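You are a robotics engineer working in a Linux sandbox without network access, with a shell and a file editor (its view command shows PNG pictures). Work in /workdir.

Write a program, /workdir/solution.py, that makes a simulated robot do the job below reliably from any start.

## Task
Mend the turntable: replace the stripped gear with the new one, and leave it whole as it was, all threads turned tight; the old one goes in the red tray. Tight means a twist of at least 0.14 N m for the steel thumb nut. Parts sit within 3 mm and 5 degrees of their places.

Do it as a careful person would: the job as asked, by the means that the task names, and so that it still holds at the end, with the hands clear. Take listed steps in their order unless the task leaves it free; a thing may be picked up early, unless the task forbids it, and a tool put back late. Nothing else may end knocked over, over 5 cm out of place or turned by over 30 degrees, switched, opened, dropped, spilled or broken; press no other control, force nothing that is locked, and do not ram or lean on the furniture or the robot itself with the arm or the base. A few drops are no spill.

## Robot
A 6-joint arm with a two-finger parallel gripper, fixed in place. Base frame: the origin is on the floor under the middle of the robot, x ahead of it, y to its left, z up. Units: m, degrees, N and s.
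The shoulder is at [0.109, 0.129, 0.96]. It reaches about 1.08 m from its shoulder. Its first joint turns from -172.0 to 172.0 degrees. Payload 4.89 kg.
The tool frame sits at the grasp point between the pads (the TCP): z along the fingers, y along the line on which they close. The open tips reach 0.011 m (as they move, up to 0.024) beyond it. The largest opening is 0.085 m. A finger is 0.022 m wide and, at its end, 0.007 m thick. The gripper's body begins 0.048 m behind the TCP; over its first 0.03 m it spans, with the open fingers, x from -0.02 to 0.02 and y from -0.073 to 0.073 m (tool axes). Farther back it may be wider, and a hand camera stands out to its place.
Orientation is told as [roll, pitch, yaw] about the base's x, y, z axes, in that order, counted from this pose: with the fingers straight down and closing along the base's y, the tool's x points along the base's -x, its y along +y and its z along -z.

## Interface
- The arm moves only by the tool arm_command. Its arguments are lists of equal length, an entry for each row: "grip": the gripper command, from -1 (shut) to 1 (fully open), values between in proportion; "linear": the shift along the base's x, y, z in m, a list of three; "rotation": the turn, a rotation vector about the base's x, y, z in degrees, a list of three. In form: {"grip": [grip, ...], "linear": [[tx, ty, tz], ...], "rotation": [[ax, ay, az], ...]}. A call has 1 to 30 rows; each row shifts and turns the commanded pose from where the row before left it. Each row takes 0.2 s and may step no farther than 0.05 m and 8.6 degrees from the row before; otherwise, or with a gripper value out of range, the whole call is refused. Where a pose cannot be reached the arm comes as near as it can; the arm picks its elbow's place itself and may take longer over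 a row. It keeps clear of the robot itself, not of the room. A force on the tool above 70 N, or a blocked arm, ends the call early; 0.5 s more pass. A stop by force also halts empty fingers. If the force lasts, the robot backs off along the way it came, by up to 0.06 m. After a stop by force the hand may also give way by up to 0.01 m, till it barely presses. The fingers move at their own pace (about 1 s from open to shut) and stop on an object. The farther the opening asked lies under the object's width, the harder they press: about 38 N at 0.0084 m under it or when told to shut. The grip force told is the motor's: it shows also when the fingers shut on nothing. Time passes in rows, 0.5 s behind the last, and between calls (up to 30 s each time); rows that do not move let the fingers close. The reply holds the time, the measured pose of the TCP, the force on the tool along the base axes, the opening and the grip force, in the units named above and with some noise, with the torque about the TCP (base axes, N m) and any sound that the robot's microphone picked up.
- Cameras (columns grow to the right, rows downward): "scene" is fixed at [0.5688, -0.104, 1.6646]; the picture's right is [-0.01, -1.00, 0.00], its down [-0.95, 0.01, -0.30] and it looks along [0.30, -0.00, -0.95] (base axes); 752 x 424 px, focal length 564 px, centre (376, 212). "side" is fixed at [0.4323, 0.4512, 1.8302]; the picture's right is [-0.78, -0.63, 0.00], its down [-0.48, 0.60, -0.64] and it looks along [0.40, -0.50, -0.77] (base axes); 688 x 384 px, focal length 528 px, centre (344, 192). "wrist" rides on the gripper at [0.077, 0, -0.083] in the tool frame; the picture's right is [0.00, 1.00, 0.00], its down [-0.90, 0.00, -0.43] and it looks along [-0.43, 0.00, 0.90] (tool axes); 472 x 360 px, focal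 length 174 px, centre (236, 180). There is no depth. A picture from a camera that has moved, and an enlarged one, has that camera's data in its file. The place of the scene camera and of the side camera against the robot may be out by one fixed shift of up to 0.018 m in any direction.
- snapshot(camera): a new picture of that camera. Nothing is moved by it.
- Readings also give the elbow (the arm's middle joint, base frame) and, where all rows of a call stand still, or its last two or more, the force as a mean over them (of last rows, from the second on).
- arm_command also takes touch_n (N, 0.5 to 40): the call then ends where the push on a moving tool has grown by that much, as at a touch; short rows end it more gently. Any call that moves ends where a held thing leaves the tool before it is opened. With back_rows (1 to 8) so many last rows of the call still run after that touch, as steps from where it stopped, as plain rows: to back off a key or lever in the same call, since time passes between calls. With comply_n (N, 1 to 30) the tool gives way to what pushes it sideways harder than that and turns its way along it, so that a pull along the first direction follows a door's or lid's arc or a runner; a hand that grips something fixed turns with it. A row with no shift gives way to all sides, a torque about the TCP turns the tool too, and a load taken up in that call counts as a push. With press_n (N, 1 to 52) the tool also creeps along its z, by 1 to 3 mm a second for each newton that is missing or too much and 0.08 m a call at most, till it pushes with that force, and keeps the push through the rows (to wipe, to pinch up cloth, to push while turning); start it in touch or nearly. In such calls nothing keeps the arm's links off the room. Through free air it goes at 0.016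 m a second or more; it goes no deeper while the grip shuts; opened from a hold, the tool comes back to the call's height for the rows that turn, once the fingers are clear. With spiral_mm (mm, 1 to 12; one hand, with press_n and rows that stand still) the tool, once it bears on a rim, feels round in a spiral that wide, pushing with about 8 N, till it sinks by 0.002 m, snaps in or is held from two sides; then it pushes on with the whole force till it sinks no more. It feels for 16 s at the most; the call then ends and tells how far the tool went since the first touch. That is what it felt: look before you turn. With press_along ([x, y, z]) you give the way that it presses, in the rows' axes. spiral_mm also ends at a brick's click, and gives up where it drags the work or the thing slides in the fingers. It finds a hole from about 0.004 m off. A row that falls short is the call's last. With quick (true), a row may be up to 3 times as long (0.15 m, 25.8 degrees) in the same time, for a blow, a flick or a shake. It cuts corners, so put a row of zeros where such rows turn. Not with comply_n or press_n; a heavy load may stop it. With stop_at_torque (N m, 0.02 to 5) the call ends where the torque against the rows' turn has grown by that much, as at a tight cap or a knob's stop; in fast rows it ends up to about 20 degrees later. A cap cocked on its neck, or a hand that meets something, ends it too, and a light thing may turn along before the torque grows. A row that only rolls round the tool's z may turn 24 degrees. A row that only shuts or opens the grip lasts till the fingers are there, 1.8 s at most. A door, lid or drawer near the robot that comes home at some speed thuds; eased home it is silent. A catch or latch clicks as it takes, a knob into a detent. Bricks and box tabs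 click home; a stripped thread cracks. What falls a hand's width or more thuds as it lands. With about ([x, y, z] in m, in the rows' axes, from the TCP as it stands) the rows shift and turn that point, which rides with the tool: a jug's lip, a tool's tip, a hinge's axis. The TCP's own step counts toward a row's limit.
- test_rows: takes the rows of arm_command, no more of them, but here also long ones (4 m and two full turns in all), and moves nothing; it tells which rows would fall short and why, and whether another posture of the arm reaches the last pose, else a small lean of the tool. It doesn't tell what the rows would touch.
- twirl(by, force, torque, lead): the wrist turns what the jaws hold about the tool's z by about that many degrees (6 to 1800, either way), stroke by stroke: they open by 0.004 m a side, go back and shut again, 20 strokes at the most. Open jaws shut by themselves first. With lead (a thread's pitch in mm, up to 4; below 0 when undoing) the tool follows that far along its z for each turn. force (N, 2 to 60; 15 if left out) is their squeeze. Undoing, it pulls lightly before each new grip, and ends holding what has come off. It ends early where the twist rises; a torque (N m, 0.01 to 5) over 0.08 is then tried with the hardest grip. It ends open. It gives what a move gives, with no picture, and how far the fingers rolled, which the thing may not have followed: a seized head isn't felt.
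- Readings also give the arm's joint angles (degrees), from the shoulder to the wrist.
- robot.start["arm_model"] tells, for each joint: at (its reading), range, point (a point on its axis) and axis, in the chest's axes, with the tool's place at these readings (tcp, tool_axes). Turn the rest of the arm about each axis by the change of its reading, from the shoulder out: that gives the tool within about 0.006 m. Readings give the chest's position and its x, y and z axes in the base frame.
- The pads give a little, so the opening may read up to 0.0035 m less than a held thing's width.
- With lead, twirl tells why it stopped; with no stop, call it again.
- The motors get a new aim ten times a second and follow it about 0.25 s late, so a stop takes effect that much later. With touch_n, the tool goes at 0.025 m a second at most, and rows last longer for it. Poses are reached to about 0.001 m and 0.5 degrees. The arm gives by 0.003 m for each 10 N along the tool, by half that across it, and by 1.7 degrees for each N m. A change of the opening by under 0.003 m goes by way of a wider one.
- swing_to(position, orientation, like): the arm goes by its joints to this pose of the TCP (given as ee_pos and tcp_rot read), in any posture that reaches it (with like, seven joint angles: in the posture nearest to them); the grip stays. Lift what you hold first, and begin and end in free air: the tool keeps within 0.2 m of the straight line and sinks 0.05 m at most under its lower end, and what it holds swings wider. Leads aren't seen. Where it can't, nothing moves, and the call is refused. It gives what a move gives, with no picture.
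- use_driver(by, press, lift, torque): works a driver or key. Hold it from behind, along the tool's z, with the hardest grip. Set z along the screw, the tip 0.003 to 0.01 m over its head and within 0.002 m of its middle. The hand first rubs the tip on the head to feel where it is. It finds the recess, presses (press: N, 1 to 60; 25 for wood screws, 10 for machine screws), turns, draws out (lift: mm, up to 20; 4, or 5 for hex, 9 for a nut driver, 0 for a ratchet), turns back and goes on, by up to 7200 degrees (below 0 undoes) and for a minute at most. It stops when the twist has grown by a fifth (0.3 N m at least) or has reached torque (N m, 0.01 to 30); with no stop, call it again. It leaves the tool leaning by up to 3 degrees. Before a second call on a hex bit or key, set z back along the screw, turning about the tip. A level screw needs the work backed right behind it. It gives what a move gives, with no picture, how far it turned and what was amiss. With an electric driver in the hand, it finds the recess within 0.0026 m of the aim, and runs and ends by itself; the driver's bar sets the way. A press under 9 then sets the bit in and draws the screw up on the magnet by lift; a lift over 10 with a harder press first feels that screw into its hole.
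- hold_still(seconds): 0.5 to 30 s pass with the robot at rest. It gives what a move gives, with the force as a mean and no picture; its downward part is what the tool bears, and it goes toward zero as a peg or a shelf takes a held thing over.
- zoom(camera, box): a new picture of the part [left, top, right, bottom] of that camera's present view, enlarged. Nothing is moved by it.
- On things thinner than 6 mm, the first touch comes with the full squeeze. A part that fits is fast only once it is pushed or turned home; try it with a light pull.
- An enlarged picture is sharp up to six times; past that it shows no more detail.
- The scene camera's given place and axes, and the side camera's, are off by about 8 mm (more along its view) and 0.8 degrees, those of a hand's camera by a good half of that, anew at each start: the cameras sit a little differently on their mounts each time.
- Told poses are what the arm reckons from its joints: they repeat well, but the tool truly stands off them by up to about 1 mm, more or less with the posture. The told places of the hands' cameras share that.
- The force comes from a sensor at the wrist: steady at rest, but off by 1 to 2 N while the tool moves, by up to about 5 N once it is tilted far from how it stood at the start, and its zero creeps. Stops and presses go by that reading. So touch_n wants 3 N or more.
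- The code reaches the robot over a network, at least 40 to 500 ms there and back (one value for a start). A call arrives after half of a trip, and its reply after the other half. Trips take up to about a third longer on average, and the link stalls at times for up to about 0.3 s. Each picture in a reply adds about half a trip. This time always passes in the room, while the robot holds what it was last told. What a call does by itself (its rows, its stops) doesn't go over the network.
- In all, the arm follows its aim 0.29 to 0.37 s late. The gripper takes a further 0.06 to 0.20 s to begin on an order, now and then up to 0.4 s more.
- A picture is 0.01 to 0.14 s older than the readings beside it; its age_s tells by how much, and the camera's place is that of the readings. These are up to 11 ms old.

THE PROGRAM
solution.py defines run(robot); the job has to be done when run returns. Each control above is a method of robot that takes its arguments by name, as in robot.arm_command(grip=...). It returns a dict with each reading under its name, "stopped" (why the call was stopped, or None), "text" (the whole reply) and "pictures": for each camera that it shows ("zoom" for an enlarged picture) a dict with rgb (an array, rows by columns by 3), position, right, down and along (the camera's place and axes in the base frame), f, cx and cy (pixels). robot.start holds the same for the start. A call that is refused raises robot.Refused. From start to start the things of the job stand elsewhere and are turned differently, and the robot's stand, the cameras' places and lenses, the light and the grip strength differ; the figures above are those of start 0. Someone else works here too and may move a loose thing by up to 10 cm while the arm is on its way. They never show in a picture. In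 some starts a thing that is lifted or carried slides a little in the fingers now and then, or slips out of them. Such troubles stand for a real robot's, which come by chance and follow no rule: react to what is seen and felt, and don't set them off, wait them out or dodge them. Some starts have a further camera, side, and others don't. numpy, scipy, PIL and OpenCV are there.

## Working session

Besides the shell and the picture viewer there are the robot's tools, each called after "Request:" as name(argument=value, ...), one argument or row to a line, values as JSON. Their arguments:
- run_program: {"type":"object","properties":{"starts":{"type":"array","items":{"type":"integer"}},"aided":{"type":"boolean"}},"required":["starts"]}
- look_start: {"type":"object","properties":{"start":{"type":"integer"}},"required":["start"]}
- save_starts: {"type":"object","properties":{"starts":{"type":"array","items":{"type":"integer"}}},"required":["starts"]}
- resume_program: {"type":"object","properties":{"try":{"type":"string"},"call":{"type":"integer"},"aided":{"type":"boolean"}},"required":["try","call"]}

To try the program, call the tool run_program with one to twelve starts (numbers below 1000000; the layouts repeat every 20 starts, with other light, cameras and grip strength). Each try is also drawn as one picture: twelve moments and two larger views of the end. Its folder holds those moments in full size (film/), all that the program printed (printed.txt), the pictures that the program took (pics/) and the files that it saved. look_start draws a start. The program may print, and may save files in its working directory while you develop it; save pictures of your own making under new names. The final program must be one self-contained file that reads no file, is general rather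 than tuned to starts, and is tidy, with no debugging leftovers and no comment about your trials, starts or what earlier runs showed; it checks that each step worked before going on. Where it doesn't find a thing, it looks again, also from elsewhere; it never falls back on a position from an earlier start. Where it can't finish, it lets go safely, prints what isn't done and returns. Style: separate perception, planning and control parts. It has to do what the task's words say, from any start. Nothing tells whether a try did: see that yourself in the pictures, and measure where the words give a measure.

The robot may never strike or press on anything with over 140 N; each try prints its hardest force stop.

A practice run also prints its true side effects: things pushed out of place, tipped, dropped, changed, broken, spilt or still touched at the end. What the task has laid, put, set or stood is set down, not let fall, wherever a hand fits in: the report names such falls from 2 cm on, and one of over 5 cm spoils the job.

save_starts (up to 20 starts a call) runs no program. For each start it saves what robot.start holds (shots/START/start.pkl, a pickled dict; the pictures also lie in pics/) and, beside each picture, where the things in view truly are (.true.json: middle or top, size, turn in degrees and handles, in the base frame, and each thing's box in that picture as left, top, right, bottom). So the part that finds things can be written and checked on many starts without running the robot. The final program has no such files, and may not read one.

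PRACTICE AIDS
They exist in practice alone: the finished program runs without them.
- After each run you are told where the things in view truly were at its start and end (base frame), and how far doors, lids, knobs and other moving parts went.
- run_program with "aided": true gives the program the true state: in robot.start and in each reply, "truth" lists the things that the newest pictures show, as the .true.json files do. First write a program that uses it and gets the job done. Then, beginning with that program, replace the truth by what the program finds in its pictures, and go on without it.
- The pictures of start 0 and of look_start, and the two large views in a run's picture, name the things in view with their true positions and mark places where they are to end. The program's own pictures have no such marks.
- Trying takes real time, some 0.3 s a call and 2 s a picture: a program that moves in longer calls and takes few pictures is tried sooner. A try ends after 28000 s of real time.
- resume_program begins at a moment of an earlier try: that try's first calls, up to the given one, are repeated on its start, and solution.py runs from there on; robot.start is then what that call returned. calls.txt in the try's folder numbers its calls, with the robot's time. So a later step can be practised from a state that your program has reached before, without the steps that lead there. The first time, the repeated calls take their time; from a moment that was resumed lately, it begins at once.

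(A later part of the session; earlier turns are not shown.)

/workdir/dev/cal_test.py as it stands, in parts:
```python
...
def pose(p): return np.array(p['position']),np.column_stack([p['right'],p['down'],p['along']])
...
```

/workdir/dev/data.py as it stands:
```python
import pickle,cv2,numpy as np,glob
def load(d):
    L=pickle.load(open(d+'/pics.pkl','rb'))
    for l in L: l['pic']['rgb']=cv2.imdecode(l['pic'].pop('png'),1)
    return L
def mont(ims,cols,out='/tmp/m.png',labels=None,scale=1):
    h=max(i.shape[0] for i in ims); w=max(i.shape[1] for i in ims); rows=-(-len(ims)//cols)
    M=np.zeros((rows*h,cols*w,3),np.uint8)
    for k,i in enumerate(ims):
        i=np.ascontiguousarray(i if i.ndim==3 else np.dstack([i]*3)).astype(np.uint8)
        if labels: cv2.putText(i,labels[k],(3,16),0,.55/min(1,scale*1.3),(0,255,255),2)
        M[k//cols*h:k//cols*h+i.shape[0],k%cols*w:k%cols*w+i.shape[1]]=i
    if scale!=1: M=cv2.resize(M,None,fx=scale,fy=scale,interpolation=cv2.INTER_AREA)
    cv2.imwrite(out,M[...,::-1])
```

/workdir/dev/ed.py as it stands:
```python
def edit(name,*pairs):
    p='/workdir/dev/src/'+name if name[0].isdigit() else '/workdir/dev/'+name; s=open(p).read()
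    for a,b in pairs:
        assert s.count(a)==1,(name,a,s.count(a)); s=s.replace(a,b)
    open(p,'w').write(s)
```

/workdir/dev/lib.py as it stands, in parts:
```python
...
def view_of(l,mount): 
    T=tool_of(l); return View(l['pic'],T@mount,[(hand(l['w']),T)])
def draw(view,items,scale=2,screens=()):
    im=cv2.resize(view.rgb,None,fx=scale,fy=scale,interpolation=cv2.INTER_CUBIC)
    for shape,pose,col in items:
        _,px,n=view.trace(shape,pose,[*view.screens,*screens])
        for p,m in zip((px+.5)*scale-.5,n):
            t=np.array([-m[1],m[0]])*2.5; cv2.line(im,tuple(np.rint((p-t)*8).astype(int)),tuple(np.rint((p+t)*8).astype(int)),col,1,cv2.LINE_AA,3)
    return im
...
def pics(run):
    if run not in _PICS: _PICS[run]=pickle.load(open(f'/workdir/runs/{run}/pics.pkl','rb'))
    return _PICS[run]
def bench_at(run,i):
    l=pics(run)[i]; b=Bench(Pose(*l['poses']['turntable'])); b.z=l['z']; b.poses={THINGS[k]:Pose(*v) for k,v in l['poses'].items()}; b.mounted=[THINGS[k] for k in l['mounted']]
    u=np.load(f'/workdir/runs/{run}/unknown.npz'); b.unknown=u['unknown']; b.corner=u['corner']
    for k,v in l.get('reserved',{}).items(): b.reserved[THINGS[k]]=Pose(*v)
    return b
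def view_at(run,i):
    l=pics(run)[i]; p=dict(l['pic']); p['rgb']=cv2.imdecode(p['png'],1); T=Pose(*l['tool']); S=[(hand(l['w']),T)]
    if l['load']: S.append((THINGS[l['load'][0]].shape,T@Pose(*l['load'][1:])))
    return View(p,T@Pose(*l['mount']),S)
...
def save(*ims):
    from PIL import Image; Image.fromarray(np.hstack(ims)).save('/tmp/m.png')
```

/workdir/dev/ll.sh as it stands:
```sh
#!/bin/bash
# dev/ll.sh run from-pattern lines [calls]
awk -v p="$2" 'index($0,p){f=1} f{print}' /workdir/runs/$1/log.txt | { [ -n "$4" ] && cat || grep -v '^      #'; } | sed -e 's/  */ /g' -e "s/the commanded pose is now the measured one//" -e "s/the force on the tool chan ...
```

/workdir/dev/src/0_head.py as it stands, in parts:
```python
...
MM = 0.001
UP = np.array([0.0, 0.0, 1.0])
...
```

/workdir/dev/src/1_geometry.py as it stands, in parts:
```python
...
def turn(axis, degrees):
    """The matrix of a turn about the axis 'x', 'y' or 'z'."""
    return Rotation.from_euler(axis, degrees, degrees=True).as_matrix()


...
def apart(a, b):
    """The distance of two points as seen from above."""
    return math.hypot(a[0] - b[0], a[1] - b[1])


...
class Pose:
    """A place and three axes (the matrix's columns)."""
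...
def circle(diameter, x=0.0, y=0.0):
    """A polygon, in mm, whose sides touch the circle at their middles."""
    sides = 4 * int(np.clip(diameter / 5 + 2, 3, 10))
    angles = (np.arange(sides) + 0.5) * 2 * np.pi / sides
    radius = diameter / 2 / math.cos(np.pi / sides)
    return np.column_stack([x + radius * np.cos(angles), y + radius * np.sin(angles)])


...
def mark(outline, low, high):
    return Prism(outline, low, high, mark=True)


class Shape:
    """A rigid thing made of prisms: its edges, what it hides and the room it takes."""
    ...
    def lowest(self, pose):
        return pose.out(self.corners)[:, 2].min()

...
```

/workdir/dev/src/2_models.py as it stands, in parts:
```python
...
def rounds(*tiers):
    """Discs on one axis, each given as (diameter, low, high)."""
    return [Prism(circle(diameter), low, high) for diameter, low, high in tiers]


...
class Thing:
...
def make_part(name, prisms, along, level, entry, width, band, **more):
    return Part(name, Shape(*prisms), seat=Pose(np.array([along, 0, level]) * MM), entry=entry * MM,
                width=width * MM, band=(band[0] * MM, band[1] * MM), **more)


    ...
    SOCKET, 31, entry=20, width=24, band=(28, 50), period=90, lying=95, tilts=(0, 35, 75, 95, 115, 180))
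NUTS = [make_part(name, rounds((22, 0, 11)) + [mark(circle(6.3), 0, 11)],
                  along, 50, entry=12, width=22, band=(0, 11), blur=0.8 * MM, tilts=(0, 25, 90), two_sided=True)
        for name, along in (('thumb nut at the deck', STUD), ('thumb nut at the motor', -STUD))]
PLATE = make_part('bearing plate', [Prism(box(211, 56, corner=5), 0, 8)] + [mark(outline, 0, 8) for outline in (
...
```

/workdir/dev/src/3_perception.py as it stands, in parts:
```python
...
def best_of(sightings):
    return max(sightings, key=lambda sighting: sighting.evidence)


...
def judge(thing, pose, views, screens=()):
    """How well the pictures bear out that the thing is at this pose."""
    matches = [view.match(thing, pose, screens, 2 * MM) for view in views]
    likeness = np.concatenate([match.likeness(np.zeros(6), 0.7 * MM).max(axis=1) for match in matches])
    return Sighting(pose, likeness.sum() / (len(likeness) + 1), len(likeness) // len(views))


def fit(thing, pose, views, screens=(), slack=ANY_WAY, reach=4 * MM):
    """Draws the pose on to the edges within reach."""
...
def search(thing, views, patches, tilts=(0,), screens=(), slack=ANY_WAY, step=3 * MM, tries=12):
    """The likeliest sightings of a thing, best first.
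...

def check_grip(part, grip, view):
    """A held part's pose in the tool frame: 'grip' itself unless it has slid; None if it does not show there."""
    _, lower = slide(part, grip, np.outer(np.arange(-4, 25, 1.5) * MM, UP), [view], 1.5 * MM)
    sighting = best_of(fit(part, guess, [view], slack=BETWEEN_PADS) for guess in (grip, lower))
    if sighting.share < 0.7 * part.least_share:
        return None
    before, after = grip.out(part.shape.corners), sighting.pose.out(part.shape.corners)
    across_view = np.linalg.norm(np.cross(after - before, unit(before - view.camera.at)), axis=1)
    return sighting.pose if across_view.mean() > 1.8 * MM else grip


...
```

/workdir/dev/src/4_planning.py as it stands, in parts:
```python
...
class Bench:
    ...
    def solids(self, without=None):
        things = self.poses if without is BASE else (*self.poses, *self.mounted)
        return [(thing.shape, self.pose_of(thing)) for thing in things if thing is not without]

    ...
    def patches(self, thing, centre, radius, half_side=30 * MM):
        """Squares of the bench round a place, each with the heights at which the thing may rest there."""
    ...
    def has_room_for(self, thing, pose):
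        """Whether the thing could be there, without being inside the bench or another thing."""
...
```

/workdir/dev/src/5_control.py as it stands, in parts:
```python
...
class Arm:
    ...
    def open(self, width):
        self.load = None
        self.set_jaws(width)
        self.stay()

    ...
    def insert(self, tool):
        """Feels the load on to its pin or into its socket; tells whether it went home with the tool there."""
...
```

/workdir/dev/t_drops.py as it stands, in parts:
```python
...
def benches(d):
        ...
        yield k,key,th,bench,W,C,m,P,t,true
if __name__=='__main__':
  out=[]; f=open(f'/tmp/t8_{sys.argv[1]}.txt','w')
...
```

View /tmp/m.png

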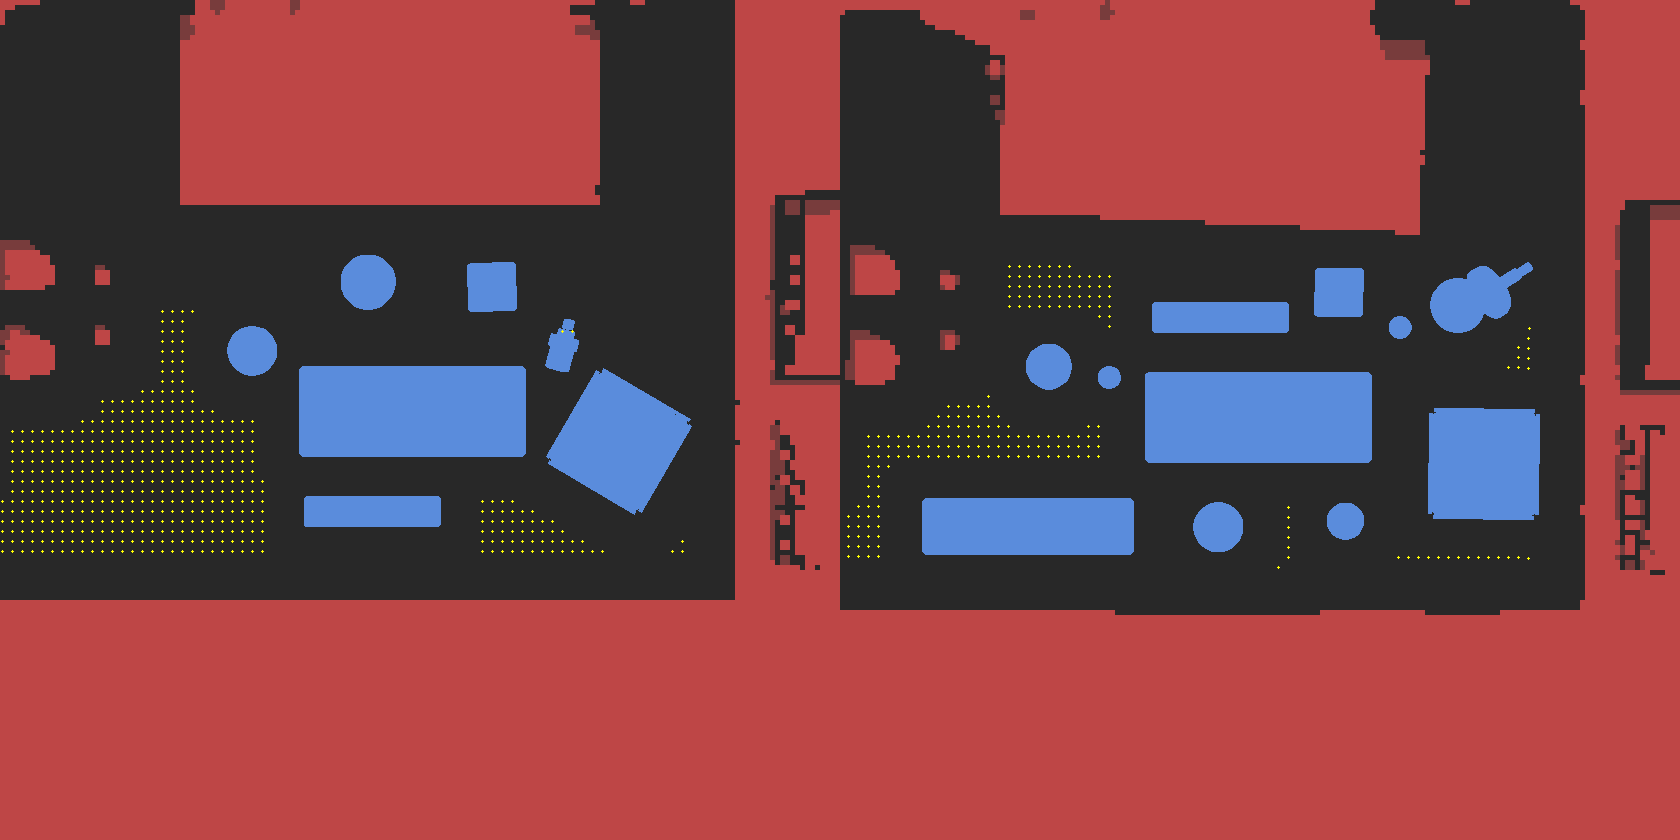

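View /workdir/start0/pics/000_scene.png

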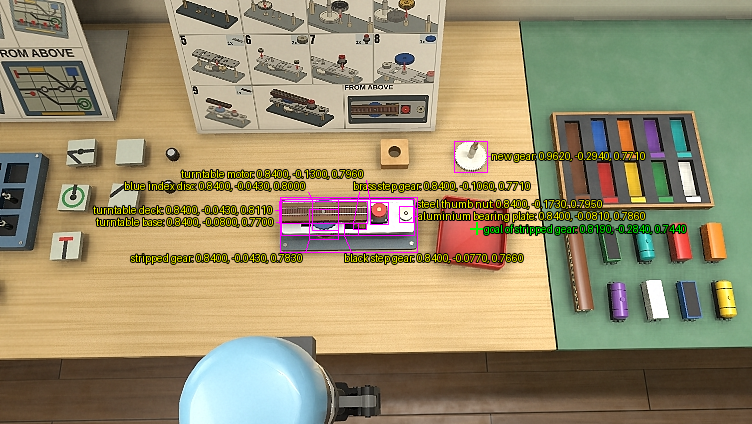

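```bash
cd /workdir; dev/ll.sh 019_start88 "DROP motor" 26; echo; for r in 86 88 92 97 99; do grep -A12 "DROP" runs/019_start$r/log.txt | grep -v "^      #" | head -0; awk '/DROP/{print; n=0} /^  (enter|pick|drag|SETBACK)/{if(n++<5 && d) print} /DROP/{d=1} /^==/{d=0}' runs/019_start$r/log.txt | sed 's/  */ /g' | grep -v "slipped" | cut -c1-130; done | grep -v "motor \[" | head -75
```

```text
 DROP motor [-59.1 -44.9 64.1] # 73
 SETBACK it slipped out of the fingers 141.3 # 75
 search[25] motor 2s 
 [ 880.5 -188.7 770.3] tilt 115 yaw -205 share 0.22 n 83 | true-est [ 15.1 -15.7 -5.5] yaw 10.1 tilt 96/115
 search[28] motor 29s 
 [ 851.1 -188.4 756.9] tilt 96 yaw -15 share 0.51 n 109 | true-est [-0.1 -0.2 -0.4] yaw 0.0 tilt 96/96 
 [ 781.6 -298.4 796.9] tilt 114 yaw -268 share 0.26 n 91 | true-est [ 94. 80.5 -32.9] yaw -16.7 tilt 96/114 
 [791.2 -43.1 800.4] tilt 115 yaw 1 share 0.25 n 8 | true-est [ 61.1 -152.2 -35.9] yaw -15.6 tilt 96/115
 search[31] motor 2s 
 [ 851.3 -188.4 757.3] tilt 96 yaw -15 share 0.56 n 108 | true-est [-0.4 -0.2 -0.5] yaw -0.2 tilt 96/96 
 [ 923.2 -206.3 745.4] tilt 76 yaw -192 share 0.30 n 71 | true-est [-24.6 6. 2.4] yaw -3.1 tilt 96/76 
 [ 857.3 -181.1 757.3] tilt 94 yaw -103 share 0.20 n 119 | true-est [23.1 10.5 -1.5] yaw -2.5 tilt 96/94
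 enter motor [ 851.3 -188.4 757.3] tilt 96 yaw -110 
 look[32] motor share 0.55 n 127 shift [-0.1 -0.1 0. ] spin 0.4 | true-est [-0.3 -0.3 -0.5] yaw 4.2 tilt 96/96
 set_down -1.1
 drag [-17.7 17.7 0. ]
 search[35] motor 1s 
 [ 842.4 -176. 757.7] tilt 97 yaw -14 share 0.57 n 123 | true-est [-0.5 -0. -0.5] yaw -0.1 tilt 96/97 
 [ 845.2 -182.7 756.3] tilt 91 yaw 77 share 0.23 n 105 | true-est [ 15.2 -23.6 -1.8] yaw -1.1 tilt 96/91
 enter motor [ 842.4 -176. 757.7] tilt 97 yaw -100 
 pick motor [ 882.8 -186. 775.9] yaw -14 lean 12 -> [780. 135.5 776.4] yaw 90 lean 10
 look[36] motor share 0.61 n 103 shift [ 0.2 -0.3 -0. ] spin 0.2 | true-est [-0.8 0.1 -0.5] yaw -4.1 tilt 96/97
 look[37] motor share 0.64 n 113 shift [-0.3 0.5 0. ] spin -0.2 | true-est [-0.4 -0.3 -0.5] yaw -4.0 tilt 96/97
 grip[38] motor ok share 0.65 across 0.1 d [-0.1 0. 0.1] 0.2 | true-est [-0.6 0.3 -1. ] yaw -5.8 tilt 94/95
 set_down 0.0
 enter motor [780. 94.7 756.5] tilt 95 yaw 6 

 DROP deck [ 40. -77.9 77.8] # 41
 enter deck [868.4 -41.4 740.3] tilt 0 yaw 89 
 DROP index disc [151.3 0.3 74.7] # 58
 enter index disc [787.7 69.4 740.2] tilt 1 yaw 90 
 SETBACK the fingers met something on the way to it 265.7 # 99
 drag [-17.7 17.7 0. ]
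 DROP bearing plate [-0.1 81.7 51.3] # 299
 enter bearing plate [ 708.4 -130.2 740.6] tilt 0 yaw -269 
 DROP brass gear [-45.7 -10. 63.6] # 406
 enter brass gear [ 802. -177. 755.2] tilt 42 yaw -262 
 pick brass gear [ 816.8 -193.6 785.4] yaw -80 lean 26 -> [ 859.6 -285.7 777.4] yaw -84 lean 20
 enter brass gear [ 860.1 -290. 740.1] tilt 0 yaw -270 
 pick brass gear [ 859.8 -290.8 775.1] yaw -90 lean 0 -> [ 790. -155.6 796.1] yaw -90 lean 0
 DROP thumb nut at the deck [145.5 74.8 42.5] # 494
 enter thumb nut at the deck [715. 15.5 740.7] tilt 2 yaw 90 
 pick thumb nut at the deck [715. 15.5 766.1] yaw -90 lean 0 -> [790.3 -38. 822.1] yaw -90 lean 0
 enter thumb nut at the deck [790.2 -38.1 790.1] tilt 0 yaw -270 mounted
 DROP thumb nut at the deck [105.3 16.5 74. ] # 126
 enter thumb nut at the deck [718.4 16.2 738.8] tilt 2 yaw -76 
 DROP stripped gear [-215.3 6.4 43.6] # 254
 enter stripped gear [ 734.5 -342.1 744.2] tilt 0 yaw 29 
 DROP new gear [-99.8 -77.6 66.4] # 271
 enter new gear [ 811.5 -233.7 740.7] tilt 0 yaw 25 
 pick new gear [ 811.5 -233.7 781.2] yaw -150 lean 0 -> [739.9 -93.7 793.2] yaw -85 lean 0
 enter new gear [740.1 -93.5 752. ] tilt 0 yaw -270 mounted
 DROP brass gear [-71. 33.1 63. ] # 328
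 enter brass gear [ 706.5 -202.2 749.7] tilt 1 yaw -270 
 pick brass gear [ 707.2 -202.8 784.6] yaw -80 lean 1 -> [ 650. -281.1 774.9] yaw -81 lean 0
 enter brass gear [ 650. -281.1 740. ] tilt 0 yaw -270 
 pick brass gear [ 650.3 -281.5 774.9] yaw -90 lean 0 -> [ 740. -156.7 795.9] yaw -90 lean 0
 DROP deck [ 40. -85. 65.5] # 41
 enter deck [866.2 8.4 738.2] tilt 0 yaw -269 
 DROP thumb nut at the deck [116.4 33.7 65.3] # 127
 enter thumb nut at the deck [755.3 116.9 737.1] tilt 3 yaw -116 
 DROP new gear [-154.3 -67.6 34.3] # 275
 enter new gear [ 857.3 -186.1 758.1] tilt 7 yaw 27 
 pick new gear [ 855.5 -191.1 799. ] yaw -140 lean 7 -> [ 869. -251.1 779.5] yaw -77 lean 0
 enter new gear [ 869. -251.1 738.3] tilt 0 yaw 90 
 pick new gear [ 868.6 -250.4 779.5] yaw -90 lean 0 -> [789.3 6.4 791.5] yaw -90 lean 0
 DROP brass gear [-33.5 -3.8 62.1] # 349
 enter brass gear [ 823.6 -110.5 767.7] tilt 179 yaw -50 
 pick brass gear [ 813. -112.8 772.5] yaw -168 lean 59 -> [ 859.3 -186.5 767.5] yaw -90 lean 30
 enter brass gear [ 859.3 -191.2 756.5] tilt 90 yaw 90 
 pick brass gear [ 859.7 -226.7 765.4] yaw -90 lean 45 -> [ 859.3 -191.7 774.1] yaw -90 lean 45
 DROP bearing plate [52. 8.7 85.7] # 211
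 enter bearing plate [721.2 -18.9 748. ] tilt 2 yaw 79 
 pick bearing plate [720.4 -19. 771.9] yaw -101 lean 2 -> [680.7 150. 763.3] yaw -90 lean 0
 enter bearing plate [680.7 150. 739.4] tilt 0 yaw 90 
 DROP brass gear [-86.8 103.6 34.1] # 258
 enter brass gear [ 686.5 -166.6 738.8] tilt 1 yaw -270 
 DROP stripped gear [-85.4 21.4 73.6] # 291
 enter stripped gear [ 903.5 -280. 813.7] tilt 3 yaw 89 
 pick stripped gear [ 901.8 -279.1 854.9] yaw -88 lean 3 -> [681.3 310.3 780.6] yaw -87 lean 0
 SETBACK the stripped gear is not where it was 892.4 # 360
 enter stripped gear [ 913.7 -307.1 773.4] tilt 121 yaw -220 
```

```bash
cd /workdir; grep -n "search\[.*nut" runs/019_start{88,97,99}/log.txt | cut -c1-90 | tr '\n' ';'; cat > /tmp/a.py <<'E'
exec(open('/workdir/dev/lib.py').read())
def nut(d,h,H=11,D=22): return Thing('n',Shape(*rounds((d,0,h),(D,h,H)),mark(circle(6.3),0,H)),blur=.8*MM)
V=[view_at('019_start92',j) for j in (118,119,120)]; b=bench_at('019_start92',121); p=b.poses[NUTS[0]]; known=b.solids(NUTS[0])
for d in (12,13,14,15):
    print(d,[(h,round(float(fit(nut(d,h),Pose(p.at+UP*.011,turn('x',180)),V,known).share),2)) for h in (1.5,2,2.5,3)])
s=fit(nut(14,2),Pose(p.at+UP*.011,turn('x',180)),V,known); print(s.pose.at*1e3,b.z)
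save(*[draw(v,[(nut(14,2).shape,s.pose,(0,255,0))],1) for v in V])
E
python /tmp/a.py
```

```text
runs/019_start88/log.txt:588:  search[124] thumb nut at the deck 0s ;runs/019_start88/log.txt:669:  search[135] thumb nut at the motor 0s ;runs/019_start97/log.txt:150:  search[31] thumb nut at the deck 1s ;runs/019_start97/log.txt:156:  search[34] thumb nut at the deck 3s ;runs/019_start97/log.txt:163:  search[37] thumb nut at the deck 0s ;runs/019_start97/log.txt:528:  search[115] thumb nut at the deck 0s ;runs/019_start97/log.txt:549:  search[121] thumb nut at the deck 0s ;runs/019_start99/log.txt:205:  search[34] thumb nut at the motor 1s ;12 [(1.5, 0.59), (2, 0.59), (2.5, 0.58), (3, 0.57)]
13 [(1.5, 0.61), (2, 0.6), (2.5, 0.6), (3, 0.58)]
14 [(1.5, 0.6), (2, 0.6), (2.5, 0.59), (3, 0.58)]
15 [(1.5, 0.56), (2, 0.56), (2.5, 0.56), (3, 0.56)]
[705.12   6.24 751.28] 0.7400158500108759
```

View /tmp/m.png

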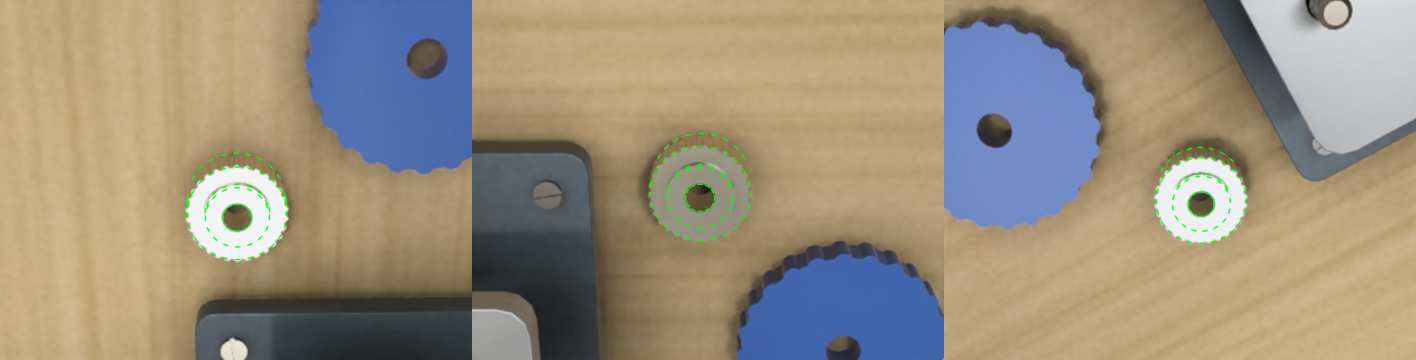

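```bash
cd /workdir; python - <<'E'
import sys; sys.path.insert(0,'/workdir/dev'); from ed import edit
edit('2_models.py',
("""NUTS = [make_part(name, rounds((22, 0, 11)) + [mark(circle(6.3), 0, 11)],
                  along, 50, entry=12, width=22, band=(0, 11), blur=0.8 * MM, tilts=(0, 25, 90), two_sided=True)
""","""NUT_COLLAR = Thing('collar', Shape(*rounds((14, 0, 2)), spacing=1.5), blur=0.4 * MM)
NUTS = [make_part(name, rounds((14, 0, 2), (22, 2, 11)) + [mark(circle(6.3), 0, 11)],
                  along, 50, entry=12, width=22, band=(2, 11), blur=0.8 * MM, tilts=(0, 25, 90, 155, 180))
"""))
edit('3_perception.py',
("""def check_grip(""","""def right_way_round(nut, pose, views, screens):
    \"\"\"A nut's edges fit nearly as well with its ends swapped; only the collar under it tells which is true.\"\"\"
    def collar_shows(option):
        sighting = judge(NUT_COLLAR, option, views, [*screens, (nut.shape, option)])
        return (sighting.share - 0.16) * sighting.count

    return max((pose, pose @ Pose(UP * sum(nut.band), turn('x', 180))), key=collar_shows)


def check_grip("""))
E
cat > /tmp/a.py <<'E'
import sys; sys.argv=['x']; exec(open('/workdir/dev/t_drops.py').read().split("if __name__")[0])
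def test(tag,th,b,V,g):
    known=b.solids(th); s=best_of([x for x in search(th,V,b.patches(th,g,0,.024),th.tilts,known) if b.has_room_for(th,x.pose)])
    o=[s.pose,s.pose@Pose(UP*.013,turn('x',180))]; J=[judge(NUT_COLLAR,p,V,[*known,(th.shape,p)]) for p in o]
    r=right_way_round(th,s.pose,V,known)
    print(tag,f'share {s.share:.2f} tilt {s.pose.tilt:.0f}',[(round(p.tilt),round(float(j.share),2),j.count) for p,j in zip(o,J)],f'-> {r.tilt:.0f} low {(th.shape.lowest(r)-b.z)*1e3:.1f}')
for run,I in (('019_start92',(36,100,105,110,115,120)),('019_start97',(37,115,121)),('019_start88',(124,135)),('019_start99',(34,))):
    for i in I:
        b=bench_at(run,i); b2=bench_at(run,i+1); th=[n for n in NUTS if n not in b.poses and n not in b.mounted][0]
        T=[t for t in pics(run)[i]['truth'] if 'nut' in t['name'] and 'centre' in t]; g=b2.poses[th].at; t=min(T,key=lambda t:apart(t['centre'],g))
        test(f"{run} {i} true {t['tilt']}",th,b,[view_at(run,j) for j in (i-2,i-1,i)],g)
for d in D14:
    for k,key,th,bench,W,C,m,P,t,true in benches(d):
        if 'nut' in key: test(f"{d[-7:]} {k} true {t['tilt']}",th,bench,[view_of(l,m) for l in C],true)
E
OMP_NUM_THREADS=1 python /tmp/a.py
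```

```text
019_start92 36 true 180 share 0.77 tilt 2 [(2, 0.0, 0), (178, 0.31, 45)] -> 178 low 0.4
019_start92 100 true 180 share 0.78 tilt 2 [(2, 0.0, 0), (178, 0.31, 44)] -> 178 low 0.6
019_start92 105 true 180 share 0.75 tilt 2 [(2, 0.0, 0), (178, 0.32, 45)] -> 178 low 0.7
019_start92 110 true 180 share 0.73 tilt 2 [(2, 0.0, 0), (178, 0.27, 46)] -> 178 low 0.2
019_start92 115 true 180 share 0.73 tilt 2 [(2, 0.0, 0), (178, 0.33, 46)] -> 178 low 0.3
019_start92 120 true 180 share 0.74 tilt 2 [(2, 0.0, 0), (178, 0.31, 45)] -> 178 low 0.4
019_start97 37 true 180 share 0.62 tilt 178 [(178, 0.35, 44), (2, 0.0, 0)] -> 178 low -0.2
019_start97 115 true 180 share 0.63 tilt 178 [(178, 0.39, 45), (2, 0.0, 0)] -> 178 low -0.4
019_start97 121 true 180 share 0.62 tilt 179 [(179, 0.36, 44), (1, 0.0, 0)] -> 179 low -0.1
019_start88 124 true 0 share 0.77 tilt 1 [(1, 0.0, 0), (179, 0.01, 45)] -> 1 low 0.5
019_start88 135 true 0 share 0.48 tilt 164 [(164, 0.02, 42), (16, 0.0, 0)] -> 16 low -2.0
019_start99 34 true 0 share 0.71 tilt 1 [(1, 0.0, 0), (179, 0.06, 47)] -> 1 low 49.9
start41 46 true 0 share 0.76 tilt 2 [(2, 0.0, 0), (178, 0.0, 43)] -> 2 low -0.9
start41 54 true 90 share 0.63 tilt 90 [(90, 0.51, 24), (90, 0.33, 32)] -> 90 low -0.3
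start43 49 true 0 share 0.76 tilt 1 [(1, 0.0, 0), (179, 0.01, 44)] -> 1 low -1.5
start43 57 true 0 share 0.76 tilt 1 [(1, 0.0, 0), (179, 0.02, 44)] -> 1 low -1.1
start44 46 true 0 share 0.77 tilt 1 [(1, 0.0, 0), (179, 0.0, 48)] -> 1 low 50.2
start44 54 true 0 share 0.65 tilt 1 [(1, 0.0, 0), (179, 0.01, 48)] -> 1 low 56.3
start45 43 true 32 share 0.74 tilt 31 [(31, 0.0, 0), (149, 0.02, 42)] -> 31 low 50.4
start45 51 true 0 share 0.78 tilt 1 [(1, 0.0, 0), (179, 0.01, 45)] -> 1 low -0.4
start46 43 true 0 share 0.75 tilt 0 [(0, 0.0, 0), (180, 0.01, 45)] -> 0 low 0.4
start46 51 true 0 share 0.66 tilt 1 [(1, 0.0, 0), (179, 0.01, 48)] -> 1 low 56.4
start49 46 true 90 share 0.61 tilt 90 [(90, 0.57, 22), (90, 0.22, 32)] -> 90 low -0.9
start49 57 true 0 share 0.76 tilt 2 [(2, 0.0, 0), (178, 0.01, 46)] -> 2 low -1.1
start50 49 true 0 share 0.64 tilt 1 [(1, 0.0, 0), (179, 0.02, 48)] -> 1 low 49.6
start50 57 true 0 share 0.67 tilt 1 [(1, 0.0, 0), (179, 0.01, 47)] -> 1 low 49.9
start51 46 true 0 share 0.80 tilt 0 [(0, 0.0, 0), (180, 0.01, 46)] -> 0 low 9.9
start51 54 true 0 share 0.76 tilt 1 [(1, 0.0, 0), (179, 0.01, 45)] -> 1 low -0.3
start52 46 true 0 share 0.74 tilt 1 [(1, 0.0, 0), (179, 0.01, 48)] -> 1 low 50.3
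start52 57 true 8 share 0.60 tilt 5 [(5, 0.0, 0), (175, 0.02, 46)] -> 5 low 55.8
start55 49 true 0 share 0.56 tilt 10 [(10, 0.0, 0), (170, 0.02, 45)] -> 10 low 55.1
start55 57 true 90 share 0.57 tilt 90 [(90, 0.46, 26), (90, 0.29, 36)] -> 90 low -0.5
```

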